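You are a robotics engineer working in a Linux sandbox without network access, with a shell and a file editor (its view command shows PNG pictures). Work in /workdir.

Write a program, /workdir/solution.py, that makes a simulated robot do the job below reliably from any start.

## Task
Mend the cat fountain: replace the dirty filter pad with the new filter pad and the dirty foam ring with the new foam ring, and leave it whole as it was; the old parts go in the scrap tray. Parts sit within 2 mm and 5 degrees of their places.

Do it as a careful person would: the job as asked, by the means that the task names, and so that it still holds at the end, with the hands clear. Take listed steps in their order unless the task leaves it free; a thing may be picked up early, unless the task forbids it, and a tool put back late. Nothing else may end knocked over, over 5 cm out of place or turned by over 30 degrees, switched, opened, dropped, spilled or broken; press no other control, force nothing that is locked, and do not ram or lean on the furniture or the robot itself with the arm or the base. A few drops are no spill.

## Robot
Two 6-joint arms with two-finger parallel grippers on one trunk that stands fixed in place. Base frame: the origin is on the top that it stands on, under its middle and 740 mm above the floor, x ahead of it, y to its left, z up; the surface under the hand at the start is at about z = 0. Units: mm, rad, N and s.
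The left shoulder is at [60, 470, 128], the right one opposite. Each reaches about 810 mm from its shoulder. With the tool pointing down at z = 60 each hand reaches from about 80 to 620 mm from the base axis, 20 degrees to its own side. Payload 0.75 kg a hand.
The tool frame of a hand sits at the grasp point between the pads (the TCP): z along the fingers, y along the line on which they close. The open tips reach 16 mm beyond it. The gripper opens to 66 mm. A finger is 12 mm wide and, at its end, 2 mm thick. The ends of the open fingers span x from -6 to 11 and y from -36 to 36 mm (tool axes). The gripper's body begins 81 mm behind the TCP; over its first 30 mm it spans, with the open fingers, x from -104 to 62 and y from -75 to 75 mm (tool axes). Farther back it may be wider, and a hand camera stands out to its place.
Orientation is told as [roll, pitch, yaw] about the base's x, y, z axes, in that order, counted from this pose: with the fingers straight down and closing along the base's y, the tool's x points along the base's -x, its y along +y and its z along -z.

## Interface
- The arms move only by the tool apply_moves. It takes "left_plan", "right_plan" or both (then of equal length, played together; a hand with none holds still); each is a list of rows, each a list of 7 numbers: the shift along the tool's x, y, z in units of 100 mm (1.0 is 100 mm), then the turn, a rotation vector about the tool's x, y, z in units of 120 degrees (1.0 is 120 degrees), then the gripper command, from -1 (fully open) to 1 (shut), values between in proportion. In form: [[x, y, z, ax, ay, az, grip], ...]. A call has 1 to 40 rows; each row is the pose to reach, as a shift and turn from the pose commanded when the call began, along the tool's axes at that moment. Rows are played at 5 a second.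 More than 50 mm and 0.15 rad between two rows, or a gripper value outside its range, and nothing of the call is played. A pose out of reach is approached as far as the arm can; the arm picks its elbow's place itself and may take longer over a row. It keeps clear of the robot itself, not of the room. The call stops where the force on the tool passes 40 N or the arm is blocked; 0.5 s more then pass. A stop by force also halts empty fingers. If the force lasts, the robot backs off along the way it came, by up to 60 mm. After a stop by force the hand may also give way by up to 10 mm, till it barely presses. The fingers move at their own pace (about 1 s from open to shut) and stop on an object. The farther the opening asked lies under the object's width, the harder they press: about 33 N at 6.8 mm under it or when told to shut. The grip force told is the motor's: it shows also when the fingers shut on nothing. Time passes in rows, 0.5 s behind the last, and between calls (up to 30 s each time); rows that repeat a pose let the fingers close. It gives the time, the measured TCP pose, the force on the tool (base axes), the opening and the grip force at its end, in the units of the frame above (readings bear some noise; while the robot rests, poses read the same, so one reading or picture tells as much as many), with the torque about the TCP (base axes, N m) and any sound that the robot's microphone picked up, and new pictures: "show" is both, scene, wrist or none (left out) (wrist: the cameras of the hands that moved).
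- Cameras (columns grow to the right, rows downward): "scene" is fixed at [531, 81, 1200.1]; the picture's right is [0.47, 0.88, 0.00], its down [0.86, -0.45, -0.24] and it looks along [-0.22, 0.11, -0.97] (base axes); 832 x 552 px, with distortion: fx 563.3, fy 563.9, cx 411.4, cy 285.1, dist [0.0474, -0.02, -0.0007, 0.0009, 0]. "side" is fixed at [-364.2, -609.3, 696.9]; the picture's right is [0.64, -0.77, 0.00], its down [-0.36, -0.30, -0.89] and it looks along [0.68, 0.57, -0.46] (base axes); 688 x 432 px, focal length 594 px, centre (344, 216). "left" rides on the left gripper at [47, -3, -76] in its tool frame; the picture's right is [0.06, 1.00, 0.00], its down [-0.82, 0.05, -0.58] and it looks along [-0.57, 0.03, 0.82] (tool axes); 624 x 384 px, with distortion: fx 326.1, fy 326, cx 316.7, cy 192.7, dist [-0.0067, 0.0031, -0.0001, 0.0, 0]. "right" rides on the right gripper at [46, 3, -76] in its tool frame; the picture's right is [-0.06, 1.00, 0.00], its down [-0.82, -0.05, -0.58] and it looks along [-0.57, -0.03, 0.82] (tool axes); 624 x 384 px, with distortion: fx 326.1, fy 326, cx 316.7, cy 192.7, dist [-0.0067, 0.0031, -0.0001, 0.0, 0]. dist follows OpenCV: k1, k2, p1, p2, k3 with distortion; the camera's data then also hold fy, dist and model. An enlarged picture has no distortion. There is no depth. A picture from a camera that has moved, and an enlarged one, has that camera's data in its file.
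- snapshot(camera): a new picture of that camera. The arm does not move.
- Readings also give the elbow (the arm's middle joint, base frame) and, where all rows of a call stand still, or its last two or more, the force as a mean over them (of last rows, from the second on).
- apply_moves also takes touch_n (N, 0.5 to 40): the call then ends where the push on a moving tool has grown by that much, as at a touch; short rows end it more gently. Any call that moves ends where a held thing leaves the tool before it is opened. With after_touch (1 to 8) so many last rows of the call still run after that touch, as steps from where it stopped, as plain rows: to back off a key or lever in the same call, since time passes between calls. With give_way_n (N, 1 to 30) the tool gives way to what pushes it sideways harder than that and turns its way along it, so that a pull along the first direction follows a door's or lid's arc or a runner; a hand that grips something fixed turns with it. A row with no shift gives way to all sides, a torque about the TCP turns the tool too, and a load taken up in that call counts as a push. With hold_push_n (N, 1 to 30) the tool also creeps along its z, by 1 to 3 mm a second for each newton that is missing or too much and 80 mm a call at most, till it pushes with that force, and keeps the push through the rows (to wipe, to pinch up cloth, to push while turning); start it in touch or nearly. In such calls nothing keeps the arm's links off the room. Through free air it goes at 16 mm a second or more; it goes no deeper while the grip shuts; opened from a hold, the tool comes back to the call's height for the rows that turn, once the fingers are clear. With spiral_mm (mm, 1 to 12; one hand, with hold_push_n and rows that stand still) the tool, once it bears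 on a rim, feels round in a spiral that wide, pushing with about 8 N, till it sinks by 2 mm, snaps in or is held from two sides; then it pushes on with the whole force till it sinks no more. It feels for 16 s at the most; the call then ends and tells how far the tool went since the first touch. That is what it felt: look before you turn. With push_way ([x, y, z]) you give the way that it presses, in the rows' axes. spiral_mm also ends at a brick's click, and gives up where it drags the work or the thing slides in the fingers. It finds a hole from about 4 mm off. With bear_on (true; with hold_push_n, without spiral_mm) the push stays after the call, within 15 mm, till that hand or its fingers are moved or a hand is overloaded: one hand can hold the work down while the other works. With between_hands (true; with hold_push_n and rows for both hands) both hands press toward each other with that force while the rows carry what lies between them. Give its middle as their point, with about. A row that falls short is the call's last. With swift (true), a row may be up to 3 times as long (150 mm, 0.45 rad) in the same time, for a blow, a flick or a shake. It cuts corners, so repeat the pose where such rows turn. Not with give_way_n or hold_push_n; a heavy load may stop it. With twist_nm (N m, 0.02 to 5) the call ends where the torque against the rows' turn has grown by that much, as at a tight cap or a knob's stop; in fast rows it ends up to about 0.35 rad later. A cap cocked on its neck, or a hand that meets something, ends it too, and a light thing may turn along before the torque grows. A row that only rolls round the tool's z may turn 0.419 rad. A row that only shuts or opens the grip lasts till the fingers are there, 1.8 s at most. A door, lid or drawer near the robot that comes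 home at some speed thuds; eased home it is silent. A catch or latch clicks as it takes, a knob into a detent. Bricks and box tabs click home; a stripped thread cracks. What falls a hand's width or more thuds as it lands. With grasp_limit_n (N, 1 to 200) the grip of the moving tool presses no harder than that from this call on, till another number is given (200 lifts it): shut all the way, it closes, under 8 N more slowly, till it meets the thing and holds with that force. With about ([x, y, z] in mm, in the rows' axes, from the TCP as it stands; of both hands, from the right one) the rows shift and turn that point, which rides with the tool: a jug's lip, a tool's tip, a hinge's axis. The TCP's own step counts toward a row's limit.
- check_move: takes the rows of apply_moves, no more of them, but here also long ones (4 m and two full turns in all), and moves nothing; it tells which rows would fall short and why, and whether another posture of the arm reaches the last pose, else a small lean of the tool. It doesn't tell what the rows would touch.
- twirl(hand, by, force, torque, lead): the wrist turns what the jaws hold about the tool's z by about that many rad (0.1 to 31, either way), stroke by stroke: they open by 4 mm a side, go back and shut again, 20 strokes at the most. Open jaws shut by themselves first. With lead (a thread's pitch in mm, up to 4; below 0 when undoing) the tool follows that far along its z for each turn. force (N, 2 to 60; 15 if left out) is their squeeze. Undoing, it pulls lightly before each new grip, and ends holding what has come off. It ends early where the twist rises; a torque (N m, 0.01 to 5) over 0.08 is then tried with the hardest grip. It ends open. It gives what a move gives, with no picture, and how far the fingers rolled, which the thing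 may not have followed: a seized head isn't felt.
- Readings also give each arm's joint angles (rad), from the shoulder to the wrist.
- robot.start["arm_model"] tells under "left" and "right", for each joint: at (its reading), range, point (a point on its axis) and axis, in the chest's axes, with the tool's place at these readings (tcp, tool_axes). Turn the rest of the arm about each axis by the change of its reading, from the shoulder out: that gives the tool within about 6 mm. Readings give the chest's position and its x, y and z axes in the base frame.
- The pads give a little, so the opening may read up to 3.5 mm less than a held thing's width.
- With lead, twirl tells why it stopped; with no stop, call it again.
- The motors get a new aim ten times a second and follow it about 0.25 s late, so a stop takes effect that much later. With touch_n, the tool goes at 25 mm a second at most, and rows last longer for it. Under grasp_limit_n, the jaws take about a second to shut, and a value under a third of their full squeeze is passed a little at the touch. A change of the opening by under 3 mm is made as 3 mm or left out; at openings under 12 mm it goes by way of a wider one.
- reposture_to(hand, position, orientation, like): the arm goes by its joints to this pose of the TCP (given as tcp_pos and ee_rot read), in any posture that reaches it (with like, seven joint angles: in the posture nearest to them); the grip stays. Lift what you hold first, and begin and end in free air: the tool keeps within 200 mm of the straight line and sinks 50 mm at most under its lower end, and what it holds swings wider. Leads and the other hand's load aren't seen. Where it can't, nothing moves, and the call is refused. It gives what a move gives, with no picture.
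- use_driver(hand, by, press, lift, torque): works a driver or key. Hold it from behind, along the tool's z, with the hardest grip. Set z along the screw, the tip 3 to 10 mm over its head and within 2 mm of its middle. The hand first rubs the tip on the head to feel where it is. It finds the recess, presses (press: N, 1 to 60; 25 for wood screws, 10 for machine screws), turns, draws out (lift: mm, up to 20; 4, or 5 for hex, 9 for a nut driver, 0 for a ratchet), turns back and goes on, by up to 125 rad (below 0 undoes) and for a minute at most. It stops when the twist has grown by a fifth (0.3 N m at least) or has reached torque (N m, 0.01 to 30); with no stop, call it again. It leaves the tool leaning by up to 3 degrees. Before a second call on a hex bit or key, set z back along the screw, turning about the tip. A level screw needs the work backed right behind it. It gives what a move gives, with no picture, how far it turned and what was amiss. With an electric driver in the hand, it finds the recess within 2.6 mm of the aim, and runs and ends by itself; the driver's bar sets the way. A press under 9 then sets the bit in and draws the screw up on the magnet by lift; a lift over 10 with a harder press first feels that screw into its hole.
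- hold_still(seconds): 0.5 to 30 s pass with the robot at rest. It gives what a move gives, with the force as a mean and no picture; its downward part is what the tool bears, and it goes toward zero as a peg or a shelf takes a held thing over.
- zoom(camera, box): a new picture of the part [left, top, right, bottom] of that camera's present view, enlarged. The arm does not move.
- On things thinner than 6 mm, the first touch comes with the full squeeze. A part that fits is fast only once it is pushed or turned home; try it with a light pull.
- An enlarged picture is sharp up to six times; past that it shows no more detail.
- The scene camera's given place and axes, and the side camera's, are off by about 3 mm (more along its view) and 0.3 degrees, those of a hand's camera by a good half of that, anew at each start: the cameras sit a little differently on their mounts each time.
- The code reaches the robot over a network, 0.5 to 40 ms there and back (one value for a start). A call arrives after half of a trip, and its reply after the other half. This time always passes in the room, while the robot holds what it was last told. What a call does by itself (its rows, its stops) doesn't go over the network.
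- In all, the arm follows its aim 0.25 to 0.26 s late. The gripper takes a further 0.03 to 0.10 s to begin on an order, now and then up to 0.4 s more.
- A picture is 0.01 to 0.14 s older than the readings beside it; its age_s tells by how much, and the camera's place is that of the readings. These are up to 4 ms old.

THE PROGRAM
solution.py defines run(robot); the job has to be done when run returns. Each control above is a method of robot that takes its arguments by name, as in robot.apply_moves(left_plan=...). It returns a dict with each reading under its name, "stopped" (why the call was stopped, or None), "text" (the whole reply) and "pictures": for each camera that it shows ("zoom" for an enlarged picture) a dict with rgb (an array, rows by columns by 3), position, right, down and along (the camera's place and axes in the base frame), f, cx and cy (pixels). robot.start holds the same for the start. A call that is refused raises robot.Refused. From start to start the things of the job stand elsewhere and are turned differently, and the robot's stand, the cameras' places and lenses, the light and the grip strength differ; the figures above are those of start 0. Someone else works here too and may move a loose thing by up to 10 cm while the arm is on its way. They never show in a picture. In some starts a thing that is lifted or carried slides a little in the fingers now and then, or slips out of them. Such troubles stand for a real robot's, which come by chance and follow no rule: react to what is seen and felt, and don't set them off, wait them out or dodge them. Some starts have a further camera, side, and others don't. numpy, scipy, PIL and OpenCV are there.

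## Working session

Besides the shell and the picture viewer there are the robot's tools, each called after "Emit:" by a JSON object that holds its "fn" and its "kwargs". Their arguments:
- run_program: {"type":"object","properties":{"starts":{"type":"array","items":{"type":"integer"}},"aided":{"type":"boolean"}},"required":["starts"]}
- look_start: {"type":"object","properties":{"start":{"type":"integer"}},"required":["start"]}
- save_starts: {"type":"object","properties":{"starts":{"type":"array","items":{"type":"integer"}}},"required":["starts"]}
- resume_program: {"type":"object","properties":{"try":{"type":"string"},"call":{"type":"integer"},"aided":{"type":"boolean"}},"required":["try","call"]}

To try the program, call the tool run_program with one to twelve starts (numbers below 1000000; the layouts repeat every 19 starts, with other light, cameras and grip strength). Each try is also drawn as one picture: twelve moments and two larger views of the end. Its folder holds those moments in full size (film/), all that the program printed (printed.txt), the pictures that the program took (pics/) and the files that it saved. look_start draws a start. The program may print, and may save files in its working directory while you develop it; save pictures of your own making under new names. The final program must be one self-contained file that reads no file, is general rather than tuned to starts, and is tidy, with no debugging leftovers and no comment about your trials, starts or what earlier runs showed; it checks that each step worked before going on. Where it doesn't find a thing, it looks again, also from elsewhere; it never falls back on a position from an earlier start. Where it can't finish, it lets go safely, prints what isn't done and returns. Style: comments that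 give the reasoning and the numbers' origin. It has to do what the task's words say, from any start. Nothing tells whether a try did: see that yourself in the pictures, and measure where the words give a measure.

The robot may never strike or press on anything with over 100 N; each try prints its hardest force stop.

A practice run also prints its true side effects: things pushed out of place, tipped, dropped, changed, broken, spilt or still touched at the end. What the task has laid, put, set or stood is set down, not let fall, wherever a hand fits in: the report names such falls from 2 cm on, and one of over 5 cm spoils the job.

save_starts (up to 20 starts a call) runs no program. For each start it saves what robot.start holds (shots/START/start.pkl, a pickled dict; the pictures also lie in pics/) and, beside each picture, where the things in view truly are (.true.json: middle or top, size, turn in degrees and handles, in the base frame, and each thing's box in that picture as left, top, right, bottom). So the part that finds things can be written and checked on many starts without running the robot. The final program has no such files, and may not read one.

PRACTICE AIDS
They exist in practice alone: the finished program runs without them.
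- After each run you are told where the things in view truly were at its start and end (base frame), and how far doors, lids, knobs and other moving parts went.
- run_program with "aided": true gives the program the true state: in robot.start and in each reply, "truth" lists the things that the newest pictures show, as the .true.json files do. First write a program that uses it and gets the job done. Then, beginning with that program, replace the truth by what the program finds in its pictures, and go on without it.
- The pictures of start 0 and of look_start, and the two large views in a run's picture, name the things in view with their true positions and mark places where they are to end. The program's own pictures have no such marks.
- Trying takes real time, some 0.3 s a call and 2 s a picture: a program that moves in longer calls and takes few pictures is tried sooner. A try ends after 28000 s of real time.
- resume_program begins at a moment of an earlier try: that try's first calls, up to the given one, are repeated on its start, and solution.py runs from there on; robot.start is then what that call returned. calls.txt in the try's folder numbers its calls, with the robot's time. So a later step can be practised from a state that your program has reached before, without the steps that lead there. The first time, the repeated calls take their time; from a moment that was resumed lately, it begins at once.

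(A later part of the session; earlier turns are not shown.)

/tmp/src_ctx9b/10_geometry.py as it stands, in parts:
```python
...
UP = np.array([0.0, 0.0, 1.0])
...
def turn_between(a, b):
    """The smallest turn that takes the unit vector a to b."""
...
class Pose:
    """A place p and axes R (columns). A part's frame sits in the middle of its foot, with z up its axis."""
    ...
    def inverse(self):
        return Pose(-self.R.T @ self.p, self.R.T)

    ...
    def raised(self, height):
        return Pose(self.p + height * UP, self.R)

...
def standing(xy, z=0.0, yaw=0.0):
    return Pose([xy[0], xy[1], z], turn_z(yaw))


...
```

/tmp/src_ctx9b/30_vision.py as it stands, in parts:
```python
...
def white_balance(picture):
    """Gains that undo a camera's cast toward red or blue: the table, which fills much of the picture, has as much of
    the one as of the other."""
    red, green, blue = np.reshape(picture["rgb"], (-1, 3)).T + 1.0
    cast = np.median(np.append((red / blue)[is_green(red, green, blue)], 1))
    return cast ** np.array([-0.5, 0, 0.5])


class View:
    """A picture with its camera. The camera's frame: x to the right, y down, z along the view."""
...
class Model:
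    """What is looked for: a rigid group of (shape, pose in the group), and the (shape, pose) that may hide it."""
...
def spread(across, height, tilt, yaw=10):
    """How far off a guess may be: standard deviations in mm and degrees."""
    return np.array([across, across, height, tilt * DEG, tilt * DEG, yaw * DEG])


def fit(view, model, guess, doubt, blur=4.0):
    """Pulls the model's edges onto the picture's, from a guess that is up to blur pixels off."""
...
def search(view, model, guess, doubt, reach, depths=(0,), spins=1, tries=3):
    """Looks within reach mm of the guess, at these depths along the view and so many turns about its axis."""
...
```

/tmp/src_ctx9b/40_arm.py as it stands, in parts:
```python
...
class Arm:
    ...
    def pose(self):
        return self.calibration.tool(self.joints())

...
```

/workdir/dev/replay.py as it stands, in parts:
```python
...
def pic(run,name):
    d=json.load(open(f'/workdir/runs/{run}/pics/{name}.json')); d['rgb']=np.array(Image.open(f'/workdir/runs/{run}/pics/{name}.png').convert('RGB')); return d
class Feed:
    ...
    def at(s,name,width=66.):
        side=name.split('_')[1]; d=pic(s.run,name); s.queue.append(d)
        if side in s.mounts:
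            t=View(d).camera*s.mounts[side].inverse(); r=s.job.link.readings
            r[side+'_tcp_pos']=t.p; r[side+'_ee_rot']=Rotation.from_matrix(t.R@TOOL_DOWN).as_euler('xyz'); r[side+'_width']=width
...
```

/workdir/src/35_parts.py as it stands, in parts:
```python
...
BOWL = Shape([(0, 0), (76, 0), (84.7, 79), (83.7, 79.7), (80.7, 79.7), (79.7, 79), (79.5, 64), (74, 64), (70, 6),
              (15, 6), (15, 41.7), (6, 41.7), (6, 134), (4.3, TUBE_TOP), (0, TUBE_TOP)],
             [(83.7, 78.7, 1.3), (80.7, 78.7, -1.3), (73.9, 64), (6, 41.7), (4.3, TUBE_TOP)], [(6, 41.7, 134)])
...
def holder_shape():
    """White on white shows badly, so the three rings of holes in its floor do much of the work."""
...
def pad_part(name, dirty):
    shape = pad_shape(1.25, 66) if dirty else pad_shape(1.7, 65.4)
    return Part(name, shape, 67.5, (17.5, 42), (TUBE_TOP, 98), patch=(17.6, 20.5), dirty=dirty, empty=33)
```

View /workdir/runs/058_start700009/film.png

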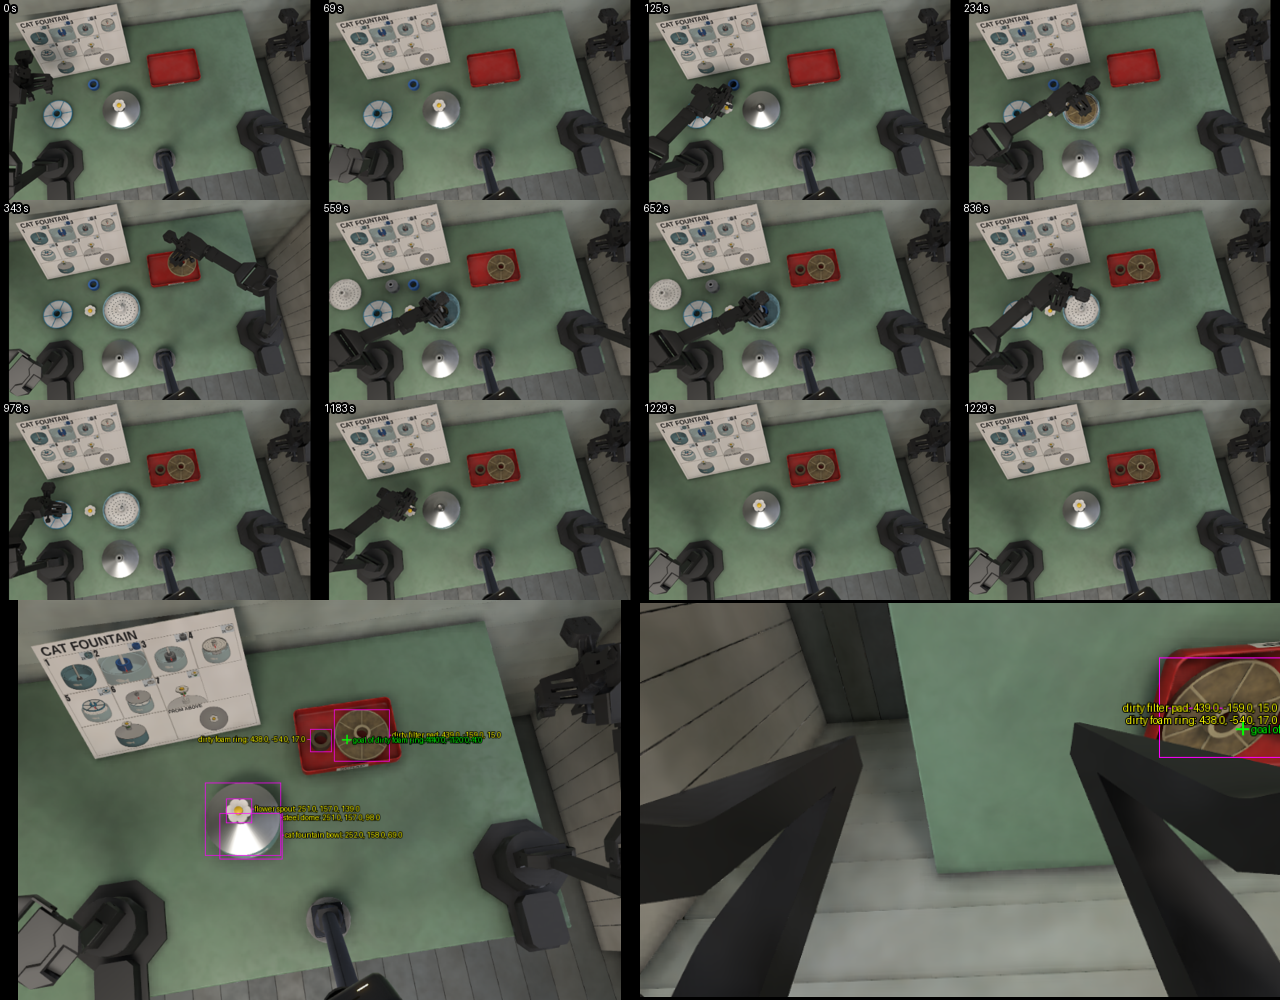

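```bash
cd /workdir && cat dev/replay.py; ls runs/058_start700009/pics | head -8; ls runs/058_start700009/pics | wc -l; cat runs/058_start700009/pics/$(ls runs/058_start700009/pics | grep json | sed -n 8p) | head -c 900; echo; cat dev/hooks.py | head -120
```

```text
# offline replay of sightings from the saved pictures of a try without hooks
exec(open('/workdir/dev/core.py').read())
class FakeRobot:
    class Refused(Exception): pass
    def __init__(s,start): s.start=start
def pic(run,name):
    d=json.load(open(f'/workdir/runs/{run}/pics/{name}.json')); d['rgb']=np.array(Image.open(f'/workdir/runs/{run}/pics/{name}.png').convert('RGB')); return d
class Feed:
    def __init__(s,job,run):
        s.job,s.run,s.queue=job,run,[]; s.mounts={a.side:a.mount for a in job.arms}
        job.link.readings=dict(job.link.readings); job.link.call=s.call
    def at(s,name,width=66.):
        side=name.split('_')[1]; d=pic(s.run,name); s.queue.append(d)
        if side in s.mounts:
            t=View(d).camera*s.mounts[side].inverse(); r=s.job.link.readings
            r[side+'_tcp_pos']=t.p; r[side+'_ee_rot']=Rotation.from_matrix(t.R@TOOL_DOWN).as_euler('xyz'); r[side+'_width']=width
    def call(s,control,**k):
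        return {'pictures':{k['camera'] if control=='snapshot' else 'zoom':s.queue.pop(0)}}
000_left.json
000_left.png
000_right.json
000_right.png
000_scene.json
000_scene.png
000_side.json
000_side.png
302
{"position": [-39.8, 34.7, 1171.7], "right": [-0.1587, -0.9873, 0.0], "down": [-0.952, 0.153, -0.2652], "along": [0.2619, -0.0421, -0.9642], "f": 2803.8, "cx": 843.7, "cy": 223.6, "age_s": 0.043}


# ======== development hooks (not part of the final program)
import pickle as _pk, time as _tm, functools as _ft, traceback as _tb, os as _os
np.set_printoptions(precision=2, suppress=True, linewidth=200)
class _D:
    f = None; depth = 0; calls = 0; truth = {}; job = None; pic = 0; t0 = _tm.process_time(); time = 0; last_pic = ''
def _log(*a):
    if _D.f is None: _D.f = open('log.txt', 'w')
    print(f"{_D.calls:4d} {_D.time:6.1f} {_tm.process_time()-_D.t0:5.0f}s " + '  ' * _D.depth + ' '.join(str(x) for x in a), file=_D.f, flush=True)
def _fmt(x):
    if isinstance(x, Pose): return f"<{x.p} tilt{x.tilt/DEG:.1f} yaw{x.yaw/DEG:.1f}>" if x.R[2,2] > 0 else f"<H{x.p} lean{180-x.tilt/DEG:.1f} yaw{Pose(R=x.R@TOOL_DOWN).yaw/DEG:.0f}>"
    if isinstance(x, Thing): return x.name
    if isinstance(x, Arm): return x.side
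    if isinstance(x, Sighting): return f"[{_fmt(x.pose)} share{x.share:.2f} n{x.count}]"
    if isinstance(x, (float, np.floating)): return f"{x:.2f}"
    if isinstance(x, (tuple, list)) and len(x) < 5: return '(' + ','.join(_fmt(y) for y in x) + ')'
    if isinstance(x, View): return getattr(x, 'tag', 'view')
    if callable(x) or isinstance(x, (Model, list)) or (isinstance(x, np.ndarray) and x.size > 6): return '.'
    return str(x)
def _trace(cls, name, after=None, quiet=False):
    f = getattr(cls, name, None)
    if f is None: return
    @_ft.wraps(f)
    def g(self, *a, **k):
        if not quiet: _log(name, *[_fmt(x) for x in a])
        _D.depth += 1
        try: r = f(self, *a, **k)
        except Exception as e:
            _D.depth -= 1; _log('!!', name, type(e).__name__, e); raise
        _D.depth -= 1
        if after:
            t = after(self, r, *a, **k)
            if t: _log(name if quiet else '=', t)
        return r
    setattr(cls, name, g)
_TN = {'fountain': 'cat fountain bowl', 'new foam ring': 'foam ring', 'new filter pad': 'filter pad'}
def _true(thing):
    t = _D.truth.get(_TN.get(thing.name, thing.name))
    if not t: return ''
    c = np.array(t.get('centre', t.get('top')))
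    return f"true{c} foot{t.get('foot_top_z',[0])[0]} tilt{t.get('tilt')} yaw{t['yaw']}"
_call = Link.call
def _link_call(self, control, **k):
    r = _call(self, control, **k); _D.calls += 1; _D.time = r.get('time', _D.time); _D.text = r.get('text', '')
    for t in r.get('truth') or []:
        if 'top' in t: t = {**t, 'name': t['name'] + ' top'}
        o = _D.truth.get(t['name']); _D.truth[t['name']] = t
        held = [_TN.get(a.held.name, a.held.name) for a in (_D.job.left, _D.job.right) if a.held] if _D.job else []
        c = lambda t: np.array(t.get('centre', t.get('top')))
        if o and t['name'] not in held and (norm(c(o) - c(t)) > 1.5 or abs(wrap(o['yaw'] - t['yaw'], 360)) > 2):
            _log('TRUTH', t['name'], c(o), o['yaw'], '->', c(t), t['yaw'], 'tilt', t.get('tilt'))
    if r.get('stopped'): _log('STOPPED', r['stopped'])
    if r.get('sound'): _log('SOUND', r['sound'])
    return r
Link.call = _link_call
_vinit = View.__init__
def _view_init(self, *a):
    _vinit(self, *a); _D.pic += 1; self.tag = f"v{_D.pic:03d}"; _D.last_pic = self.tag
View.__init__ = _view_init
_search = search
def search(view, model, guess, doubt, *a, **k):
    r = _search(view, model, guess, doubt, *a, **k)
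    _log('search', view.tag, _fmt(r), 'd', r.pose.p - guess.p)
    _D.n = getattr(_D, 'n', 0) + 1
    _os.makedirs('v', exist_ok=True)
    if not getattr(view, 'saved', False):
        view.saved = True; cv2.imwrite(f'v/{view.tag}.png', view.rgb[..., ::-1])
    slim = lambda s: dict(outline=s.outline, circles=s.circles, walls=s.walls, marks=s.marks, period=s.period, thickness=s.thickness)
    pp = lambda p: (p.p, p.R)
    _D.recs = getattr(_D, 'recs', [])
    with open('searches.pkl', 'ab') as f:
        _pk.dump(dict(tag=view.tag, cam=pp(view.camera), focal=view.focal, centre=view.centre, dist=view.dist, hidden=cv2.imencode('.png', view.hidden)[1], joints=view.joints,
                      bodies=[(slim(s), pp(p)) for s, p in model.bodies], others=[(slim(s), pp(p)) for s, p in model.others], guess=pp(guess), doubt=doubt, a=a, k=k, pose=pp(r.pose), share=r.share, count=r.count), f)
    return r
_support = support
def support(*a):
    r = _support(*a); _log('SUPPORT', _fmt(r)); return r
def _off(arm, goal): return f"off{arm.pose().p-goal.p} {turn_vector(arm.pose().R@goal.R.T)/DEG} F{arm.reading('force')} w{arm.reading('width')}"
_trace(Arm, 'along', lambda s, r, c, *a, **k: f"{_fmt(c[-1])} {_off(s, c[-1])}", quiet=True)
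_follow = Arm.follow
def _fol(self, poses, *a, **k):
    q0, a0 = self.joints(), self.aim
    try: return _follow(self, poses, *a, **k)
    finally:
        with open('joints.pkl', 'ab') as f: _pk.dump(dict(call=_D.calls, side=self.side, q0=q0, aim0=a0, want=self.calibration.joints(poses[-1]), aim=self.aim, q=self.joints(), rows=len(poses), path=np.array([self.calibration.joints(p) for p in poses]), F=self.reading('force'), held=self.held and self.held.name, lead=dict(self.lead), a=a, k=k), f)
Arm.follow = _fol
_tc = Arm.take_command
def _take(self, aim):
    p, t = self.pose(), _D.time; _tc(self, aim); _log('SYNC', self.pose().p - p.p, turn_vector(self.pose().R @ p.R.T) / DEG, round(_D.time - t, 1))
Arm.take_command = _take
_trace(Arm, 'set_fingers', lambda s, r, *a, **k: f"{a} -> {r} gf{s.reading('gripper_force')}", quiet=True)
_trace(Calibration, 'add', lambda s, r, q, seen, t, h: f"{r} {_fmt(seen)} label{t.label} cost{s.cost:.0f} n{len(s.records)} place{s.places.get(t.label)}", quiet=True)
_trace(World, 'sight', lambda s, r, arm, thing, *a, **k: f"{r} {_fmt(thing.pose)} {_true(thing)}")
_fused = fused
def fused(s, g, d):
    s = list(s); r = _fused(s, g, d); s and _log('GAUGE', [_fmt(x) for x in s], _fmt(r), 'dz', round(r.p[2] - g.p[2], 2)); return r
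_trace(World, 'gauge', lambda s, r, arm, thing, *a, **k: f"{_fmt(thing.pose)} {_true(thing)}")
_trace(World, 'discover', lambda s, r, view, thing, *a, **k: f"{r} {_fmt(thing.pose)} {_true(thing)}")
_trace(World, 'trace', lambda s, r, view, thing, *a, **k: f"{r} {_fmt(thing.pose)} {_true(thing)}")
_trace(Arm, 'can_follow', lambda s, r, *a, **k: '' if r else 'REJECT ' + _D.text[:150], quiet=True)
_trace(Job, 'check_grip', lambda s, r, arm: f"grip pinch{arm.grip.at(arm.held.pinch)-PINCH} axis{arm.grip.R[:,2]/DEG} {_true(arm.held)}")
_trace(Job, 'lower', lambda s, r, *a, **k: _fmt(r))
for _n in [n for n, v in vars(Job).items() if callable(v) and n not in ('__init__', 'check_grip', 'lower', 'travel', 'viewpoints', 'places', 'seat_for', 'survey', 'grips', 'routes', 'views', 'other', 'high_pose', 'free_points', 'tray_points', 'undone', 'sites')]: _trace(Job, _n)
_recover = Job.recover
def _rec(self, reason):
    _D.rec = getattr(_D, 'rec', 0) + 1
    if _D.rec < 6:
        for cam in ('scene', 'left'):
            r = self.link.call('snapshot', camera=cam); cv2.imwrite(f'rec{_D.rec}_{cam}.png', r['pictures'][cam]['rgb'][..., ::-1])
    return _recover(self, reason)
Job.recover = _rec
_jinit = Job.__init__
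def _job_init(self, robot): _D.job = self; _jinit(self, robot)
Job.__init__ = _job_init
# ---- checkpoints
_G = globals()
_SHARED = {id(v): k for k, v in list(_G.items()) if isinstance(v, (Shape, type)) and (isinstance(v, Shape) or v.__module__ == Job.__module__)}
class _Pickler(_pk.Pickler):
    def persistent_id(self, o):
```

```bash
cd /workdir && cat dev/mont.py | head -30; for s in 700009 700003 700001 700004 700010 700002; do echo "== $s"; ls runs/058_start$s/pics | grep png | sed 's/.png//; s/^[0-9]*_//' | awk '{printf "%s", substr($1,1,1)} END {print ""}'; done; ls runs/058_start700009/pics | grep png | tr '\n' ' ' | cut -c1-2500
```

```text
import sys
from PIL import Image
# mont.py out cols width files...
out,cols,w=sys.argv[1],int(sys.argv[2]),int(sys.argv[3]); fs=sys.argv[4:]
ims=[Image.open(f).convert('RGB') for f in fs]; ims=[i.resize((w,int(i.height*w/i.width)),Image.LANCZOS) for i in ims]
h=max(i.height for i in ims); W=Image.new('RGB',(w*cols,h*((len(ims)+cols-1)//cols)))
for k,i in enumerate(ims): W.paste(i,(w*(k%cols),h*(k//cols)))
W.save(out)
== 700009
lrsslrszzzzlllllllllllllllslllllsllllllsllrrrrrrrsrrllllsllllllsllllllsllllllslllllllslllllllslllllllslllllllslllllllslllllllsllllllslllllllsllllsszssz
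== 700003
lrsslrszzzzlllllllllllllllslllllsllllllsllrrrrrrrsrrllllsllllllsllllllsllllllsllllllllsllllllllslllllllslllllllsllllllllslllllllslllllllsllllsszssz
== 700001
lrsslrszzzzlllllllllllllllslllllsllllllsllrrrrrrrrslllrrrsrrllllsllllllsllllllsllllllslllllllslllllllslllllllslllllllslllllllsllllsszssz
== 700004
lrsslrszzzzlllllllllllllllslllllsllllllsllrrrrrrrsrrllllsllllllsllllllsllllllszllsllllllslllllllslllllllslllllllslllllllslllllllsllllsszssz
== 700010
lrsslrszzzzlllllllllllllllslllllsllllllsllrrrrrrrsrrllllsllllllsllllllsllllllsllllllslllllllslllllllslllllllslllllllslllllllsllllsszssz
== 700002
lrsslrszzzzlllllllllllllllslllllsllllllsllrrrrrrrsrrllllsllllllsllllllsllllllslllllllslllllllslllllllslllllllsllllllllllsllllsszssz
000_left.png 000_right.png 000_scene.png 000_side.png 001_left.png 005_right.png 006_scene.png 007_zoom.png 009_zoom.png 010_zoom.png 011_zoom.png 017_left.png 021_left.png 027_left.png 031_left.png 036_left.png 041_left.png 046_left.png 051_left.png 056_left.png 061_left.png 066_left.png 070_left.png 079_left.png 084_left.png 102_left.png 107_scene.png 108_left.png 121_left.png 126_left.png 131_left.png 157_left.png 162_scene.png 163_left.png 176_left.png 180_left.png 186_left.png 198_left.png 210_left.png 214_scene.png 215_left.png 227_left.png 236_right.png 240_right.png 244_right.png 249_right.png 253_right.png 258_right.png 275_right.png 280_scene.png 281_right.png 292_right.png 300_left.png 305_left.png 314_left.png 326_left.png 331_scene.png 332_left.png 344_left.png 349_left.png 354_left.png 367_left.png 393_left.png 397_scene.png 398_left.png 409_left.png 413_left.png 418_left.png 432_left.png 445_left.png 449_scene.png 450_left.png 461_left.png 465_left.png 469_left.png 475_left.png 485_left.png 489_scene.png 490_left.png 519_left.png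 525_left.png 529_left.png 533_left.png 538_left.png 554_left.png 558_scene.png 559_left.png 585_left.png 592_left.png 596_left.png 600_left.png 605_left.png 615_left.png 620_scene.png 621_left.png 638_left.png 646_left.png 650_left.png 655_left.png 660_left.png 672_left.png 679_scene.png 684_left.png 688_left.png 692_left.png 696_left.png 701_left.png 711_left.png 716_left.png 722_scene.png 727_left.png 731_left.png 735_left.png 739_left.png 743_left.png 748_left.png 760_left.png 764_scene.png 765_left.png 784_left.png 790_left.png 794_left.png 798_left.png 803_left.png 815_left.png 822_scene.png 827_left.png 831_left.png 835_left.png 839_left.png 844_left.png 860_left.png 865_scene.png 866_left.png 883_left.png 889_left.png 893_left.png 897_left.png 902_left.png 916_left.png 920_scene.png 921_left.png 930_left.png 936_left.png 940_left.png 944_scene.png 945_scene.png 946_zoom.png 947_scene.png 948_scene.png 949_zoom.png 
```

```bash
cd /workdir/runs/058_start700009/pics && python3 /workdir/dev/mont.py /tmp/m.png 5 380 559_left.png 585_left.png 592_left.png 596_left.png 600_left.png 615_left.png 621_left.png 638_left.png 646_left.png 650_left.png 655_left.png 660_left.png 672_left.png 684_left.png 688_left.png 692_left.png 696_left.png 701_left.png 711_left.png 716_left.png 727_left.png 731_left.png 735_left.png 739_left.png 743_left.png 748_left.png 760_left.png 765_left.png 784_left.png 790_left.png; ls ../../058_start700003/pics | grep png | tr '\n' ' ' | cut -c800-2500
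```

```text
53_left.png 364_left.png 387_left.png 391_scene.png 392_left.png 404_left.png 408_left.png 414_left.png 427_left.png 438_left.png 442_scene.png 443_left.png 454_left.png 458_left.png 462_left.png 468_left.png 479_left.png 483_scene.png 484_left.png 506_left.png 513_left.png 517_left.png 521_left.png 525_left.png 530_left.png 543_left.png 547_scene.png 548_left.png 575_left.png 582_left.png 586_left.png 590_left.png 595_left.png 609_left.png 613_left.png 619_scene.png 624_left.png 628_left.png 632_left.png 636_left.png 640_left.png 646_left.png 660_left.png 664_scene.png 665_left.png 681_left.png 689_left.png 693_left.png 698_left.png 703_left.png 717_left.png 721_scene.png 722_left.png 743_left.png 749_left.png 753_left.png 758_left.png 763_left.png 774_left.png 778_left.png 784_scene.png 789_left.png 793_left.png 797_left.png 801_left.png 805_left.png 810_left.png 821_left.png 826_scene.png 827_left.png 849_left.png 855_left.png 859_left.png 863_left.png 868_left.png 880_left.png 884_scene.png 885_left.png 893_left.png 899_left.png 903_left.png 907_scene.png 908_scene.png 909_zoom.png 910_scene.png 911_scene.png 912_zoom.png 
```

View /tmp/m.png

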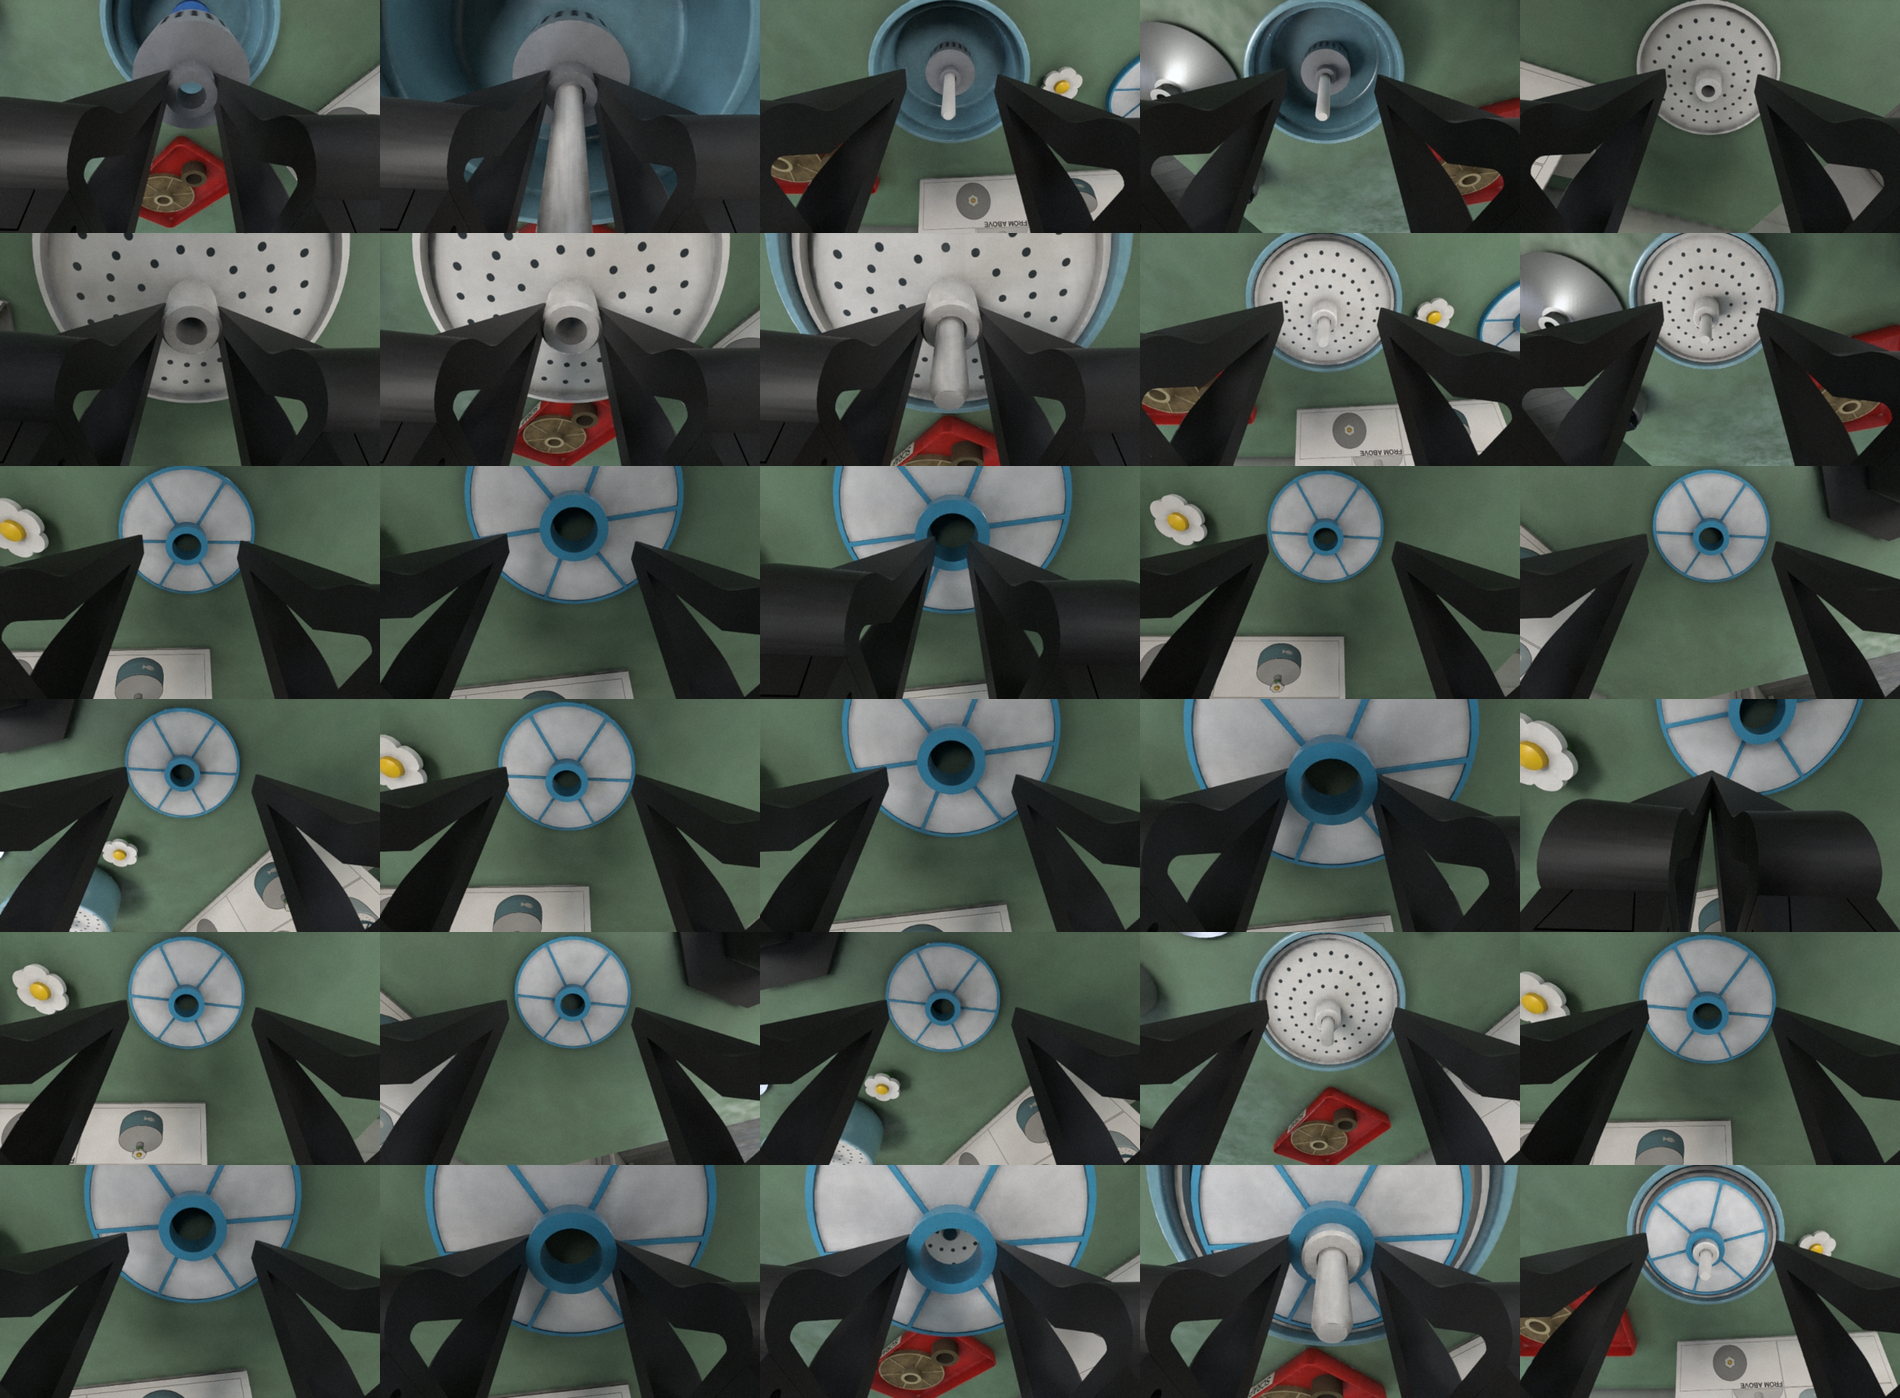

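```bash
cd /workdir/runs/058_start700009/pics && A=$PWD && B=/workdir/runs/058_start700003/pics && python3 /workdir/dev/mont.py /tmp/m.png 5 380 $A/794_left.png $A/803_left.png $A/815_left.png $A/822_scene.png $A/827_left.png $B/595_left.png $B/609_left.png $B/613_left.png $B/619_scene.png $B/624_left.png $B/763_left.png $B/774_left.png $B/778_left.png $B/784_scene.png $B/789_left.png; cd /workdir/runs; for s in 700001 700004 700002 700010; do echo; echo $s; ls 058_start$s/pics | grep png | sed 's/.png//' | tr '\n' ' ' | sed 's/_left/l/g; s/_right/r/g; s/_scene/S/g; s/_zoom/z/g'; done
```

```text
700001
000l 000r 000S 000_side 001l 006r 007S 008z 010z 011z 013z 018l 023l 028l 032l 037l 042l 047l 052l 057l 061l 066l 071l 080l 085l 099l 104S 105l 118l 122l 128l 153l 157S 158l 171l 176l 181l 191l 202l 206S 207l 220l 229r 233r 238r 242r 246r 251r 265r 270r 276S 281l 285l 290l 299r 304r 314r 319S 320r 332r 340l 345l 355l 365l 369S 370l 382l 386l 392l 402l 423l 428S 429l 441l 445l 450l 467l 478l 482S 483l 494l 498l 502l 532l 543l 547S 548l 569l 576l 580l 584l 589l 600l 604S 605l 629l 636l 640l 644l 649l 660l 664S 665l 687l 694l 699l 703l 708l 720l 724S 725l 748l 754l 758l 763l 768l 779l 783S 784l 801l 807l 811l 815l 820l 832l 836S 837l 845l 851l 855l 859S 860S 861z 862S 863S 864z 
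700004
000l 000r 000S 000_side 001l 005r 006S 007z 008z 009z 011z 016l 021l 026l 030l 035l 040l 045l 050l 055l 060l 065l 069l 078l 083l 100l 105S 106l 120l 125l 130l 156l 161S 162l 175l 180l 185l 195l 206l 211S 212l 224l 233r 237r 241r 246r 250r 255r 271r 276S 277r 289r 297l 302l 315l 327l 331S 332l 344l 349l 354l 370l 392l 396S 397l 409l 413l 419l 431l 442l 446S 447l 458l 462l 466l 472l 485l 489S 490z 491l 492l 496S 497l 509l 513l 518l 523l 533l 537S 538l 565l 572l 576l 580l 585l 596l 600S 601l 627l 634l 638l 642l 647l 663l 668S 669l 690l 698l 702l 707l 712l 725l 729S 730l 748l 755l 759l 764l 769l 782l 786S 787l 804l 810l 814l 818l 823l 834l 838S 839l 847l 853l 857l 861S 862S 863z 864S 865S 866z 
700002
000l 000r 000S 000_side 001l 006r 007S 008z 010z 011z 012z 018l 023l 028l 032l 037l 042l 046l 052l 057l 061l 066l 071l 080l 085l 102l 107S 108l 122l 127l 132l 157l 162S 163l 176l 181l 186l 198l 211l 216S 217l 229l 238r 242r 246r 251r 255r 260r 277r 282S 283r 295r 303l 308l 318l 331l 335S 336l 348l 353l 358l 370l 394l 398S 399l 411l 415l 421l 434l 445l 449S 450l 461l 465l 469l 475l 488l 492S 493l 514l 521l 525l 529l 534l 547l 551S 552l 577l 584l 588l 592l 597l 608l 613S 614l 632l 638l 642l 647l 652l 663l 667S 668l 685l 691l 695l 700l 705l 718l 722S 723l 741l 747l 751l 755l 760l 776l 780l 785l 798l 803S 804l 812l 818l 822l 826S 827S 828z 829S 830S 831z 
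700010
000l 000r 000S 000_side 001l 006r 007S 008z 009z 011z 012z 018l 023l 028l 032l 037l 042l 048l 053l 058l 062l 067l 071l 080l 085l 100l 105S 106l 120l 124l 130l 156l 161S 162l 175l 180l 185l 199l 210l 215S 216l 228l 237r 241r 245r 249r 254r 259r 271r 275S 276r 287r 295l 300l 314l 326l 330S 331l 343l 348l 353l 366l 389l 393S 394l 406l 410l 415l 430l 442l 446S 447l 458l 462l 466l 472l 487l 495S 500l 504l 508l 512l 518l 530l 534S 535l 558l 565l 569l 573l 578l 588l 592S 593l 618l 625l 629l 634l 639l 650l 656S 657l 673l 681l 685l 690l 695l 707l 711S 712l 732l 738l 742l 747l 752l 763l 767S 768l 794l 800l 804l 808l 814l 824l 828S 829l 838l 844l 848l 852S 853S 854z 855S 856S 857z 
```

View /tmp/m.png

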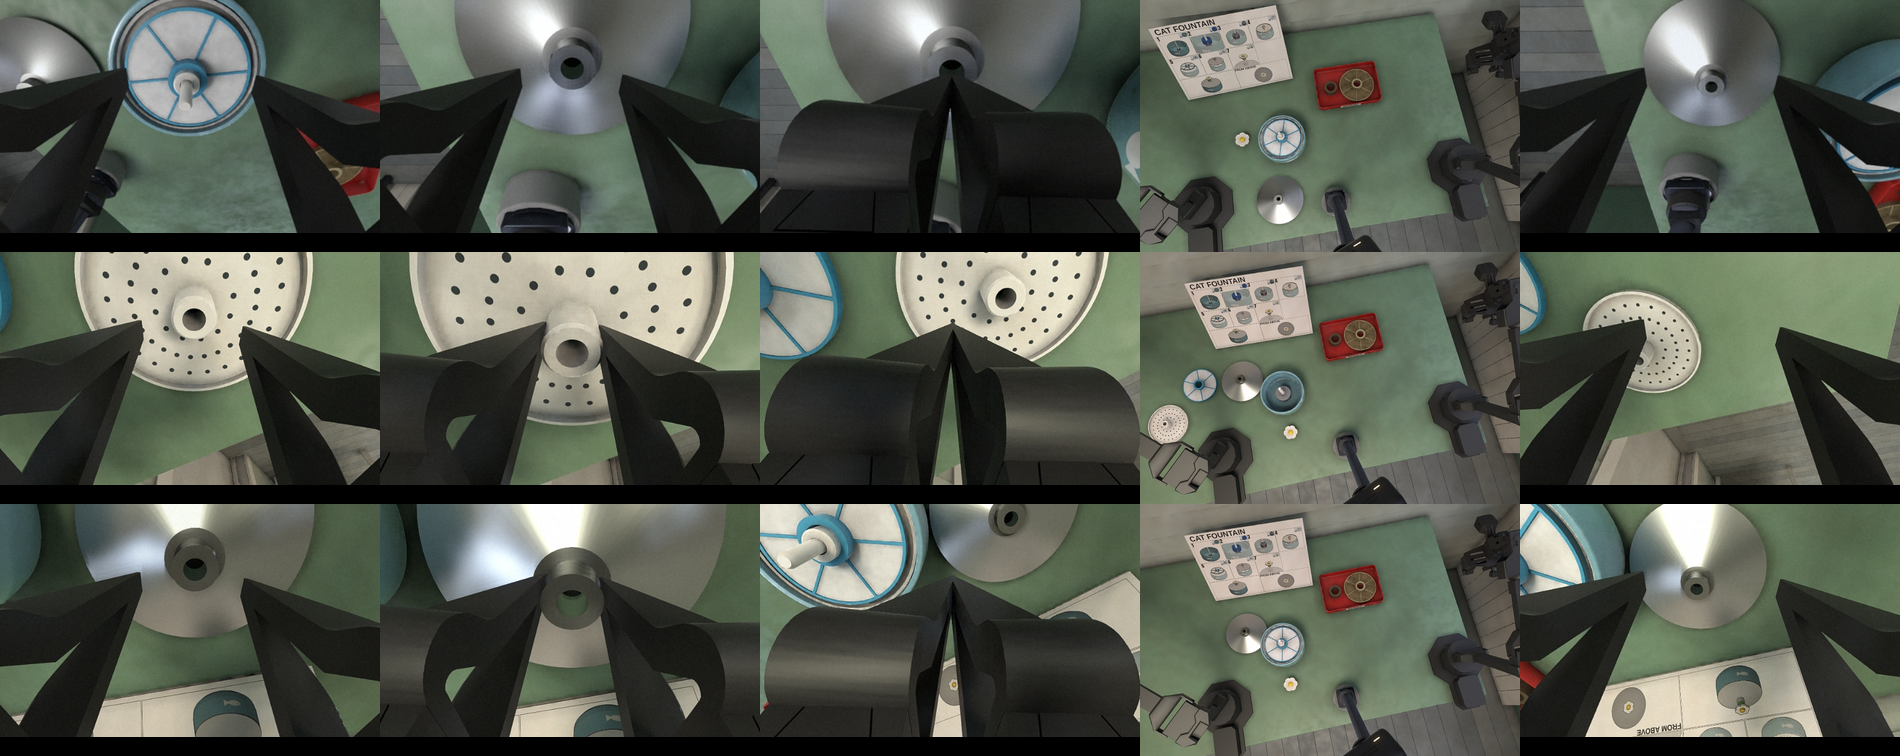

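```bash
cd /workdir/runs && python3 /workdir/dev/mont.py /tmp/m.png 5 380 058_start700001/pics/{251_right,265_right,270_right,276_scene,281_left}.png 058_start700010/pics/{466_left,472_left,487_left,495_scene,500_left}.png 058_start700004/pics/{446_scene,485_left,489_scene,490_zoom,492_left}.png 058_start700002/pics/{755_left,760_left,776_left,780_left,798_left}.png
cd /workdir && cat dev/core.py && cat > /tmp/padoff.py <<'E'
exec(open('/workdir/dev/replay.py').read())
np.set_printoptions(precision=2,suppress=True)
def padoff(run,name,xy):
    d=pic(run,name); v=View(d,white_balance(pic(run,'000_left')))
    pad=pad_part('p',False)
    m=Model([(BOWL,Pose()),(pad.shape,Pose().raised(67.5))])
    s=search(v,m,standing(xy),spread(15,10,6),45,(-15,0,15),spins=6)
    b=fit(v,Model([(BOWL,Pose())],[(pad.shape,s.pose*Pose().raised(67.5)),(holder_shape(),s.pose*Pose().raised(64))]),s.pose,spread(2,2,1.5),2.5)
    # work in the bowl's frame
    frame=Pose(b.pose.p,turn_between(UP,b.pose.R[:,2])); v.camera=frame.inverse()*v.camera
    g=(frame.inverse()*s.pose).raised(0); g=standing((0,0),67.5,g.yaw)
    p=search(v,Model([(pad.shape,Pose())],[(BOWL,Pose())]),g,spread(1.5,.3,.3),4,spins=3)
    print(name,round(s.share,2),round(b.share,2),round(p.share,2),p.pose.at(17.5))
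for n in ('784_left','790_left','794_left'): padoff('058_start700009',n,(251,158))
E
python3 /tmp/padoff.py
```

```text
import pickle,glob,json,sys,time
from PIL import Image
for f in sorted(glob.glob('/workdir/src/*.py')): exec(compile(open(f).read(),f,'exec'))
np.set_printoptions(precision=2,suppress=True,linewidth=170)
def load(f): return pickle.load(open(f,'rb'))
def overlay(view,model,pose,k=1,img=None,crop=False):
    v=cv2.resize(view.rgb,None,fx=k,fy=k,interpolation=cv2.INTER_CUBIC) if img is None else img
    p,t=model.visible_edges(view,pose)
    if len(p)==0: return v
    px,n=pixels_and_normals(view,pose,p,t); o,s=edge_candidates(view,px,n,3)
    good=((s>0)&(abs(o)<0.9)).any(1)
    for q,g in zip(px,good): cv2.circle(v,tuple(int(round(x)) for x in (q+0.5)*k-0.5),0 if k<2 else 1,(0,255,0) if g else (255,0,0),-1)
    if crop:
        a=np.maximum(px.min(0)*k-20,0).astype(int); b=(px.max(0)*k+20).astype(int); v=v[a[1]:b[1],a[0]:b[0]]
    return v
def sheet(ims,out,cols=3,w=600,h=None):
    h=h or int(w*0.62); W=Image.new('RGB',(w*cols,h*((len(ims)+cols-1)//cols)))
    for k,i in enumerate(ims):
        i=Image.fromarray(i); s=min(w/i.width,h/i.height); W.paste(i.resize((max(1,int(i.width*s)),max(1,int(i.height*s))),Image.LANCZOS),(w*(k%cols),h*(k//cols)))
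    W.save(out)
def truths(s): return {t['name']:t for f in glob.glob(f'/workdir/shots/{s}/pics/*.true.json') for t in json.load(open(f))['things']}
def searches(run):
    out=[]
    with open(f'/workdir/runs/{run}/searches.pkl','rb') as f:
        while True:
            try: out.append(pickle.load(f))
            except EOFError: return out
def revive(run,r):
    rgb=cv2.imread(f"/workdir/runs/{run}/v/{r['tag']}.png")[...,::-1]
    p,R=r['cam']; v=View(dict(rgb=rgb,position=p,right=R[:,0],down=R[:,1],along=R[:,2],f=r['focal'][0],fy=r['focal'][1],cx=r['centre'][0]+.5,cy=r['centre'][1]+.5,dist=r['dist']))
    v.hidden=cv2.imdecode(r['hidden'],0); v.joints=r['joints']
    m=Model([(Shape(**s),Pose(*p)) for s,p in r['bodies']],[(Shape(**s),Pose(*p)) for s,p in r['others']])
    return v,m
def show(run,tags,out='/tmp/m.png',cols=3,w=620,k=2,crop=False,which=-1):
    S=searches(run); ims=[]
    for t in tags:
        r=[r for r in S if r['tag']==t][which]; v,m=revive(run,r); ims.append(overlay(v,m,Pose(*r['pose']),k,crop=crop))
    sheet(ims,out,cols,w)
class _U(pickle.Unpickler):
    def persistent_load(self,k): return None if k=='robot' else globals()[k]
def checkpoint(run,n): return _U(open(f'/workdir/runs/{run}/ck/{n}.pkl','rb')).load()[0]
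def mapimg(job,margin=0,k=3):
    h=job.world.heights(margin); t=job.table
    img=cv2.applyColorMap(np.clip(h,0,255).astype(np.uint8),cv2.COLORMAP_JET)[...,::-1].copy()
    img[(h==0)&t.bare]=(40,90,40); img[(h==0)&~t.bare]=(90,90,90)
    return cv2.resize(img,None,fx=k,fy=k,interpolation=cv2.INTER_NEAREST)
def mappx(job,p,k=3):
    i=(np.asarray(p)[:2]-job.table.CORNER)/5+0.5; return (int(i[1]*k),int(i[0]*k))
def stream(path):
    out=[]
    with open(path,'rb') as f:
        while True:
            try: out.append(pickle.load(f))
            except EOFError: return out
def joints(run,a=0,b=9999):
    for r in stream(f'/workdir/runs/{run}/joints.pkl'):
        if a<=r['call']<=b:
            f=lambda x:' '.join(f'{v/DEG:5.2f}' for v in x)
            print(r['call'],'go',' '.join(f'{v/DEG:6.1f}' for v in r['want']-r['q0']),'| aim-q',f(r['aim']-r['q']),'| err',f(r['q']-r['want']))
def picture_at(run,call):
    run=glob.glob(f'/workdir/runs/{run}*')[0]
    calls=[int(l.split()[0]) for l in open(run+'/calls.txt') if l.split()[-1] in('snapshot','zoom')]
    files=[f for f in sorted(glob.glob(run+'/pics/*.png'),key=lambda f:int(f.split('/')[-1].split('_')[0])) if not f.split('/')[-1].startswith('000')]
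    calls=calls[len(calls)-len(files):]
    return files[next(i for i,c in enumerate(calls) if c>=call)]
784_left 0.53 0.45 0.67 [ 0.31 -0.52 85.08]
790_left 0.7 0.84 0.87 [-0.24 -0.97 85.56]
794_left 0.68 0.81 0.89 [ 0.73 -0.52 85.33]
```

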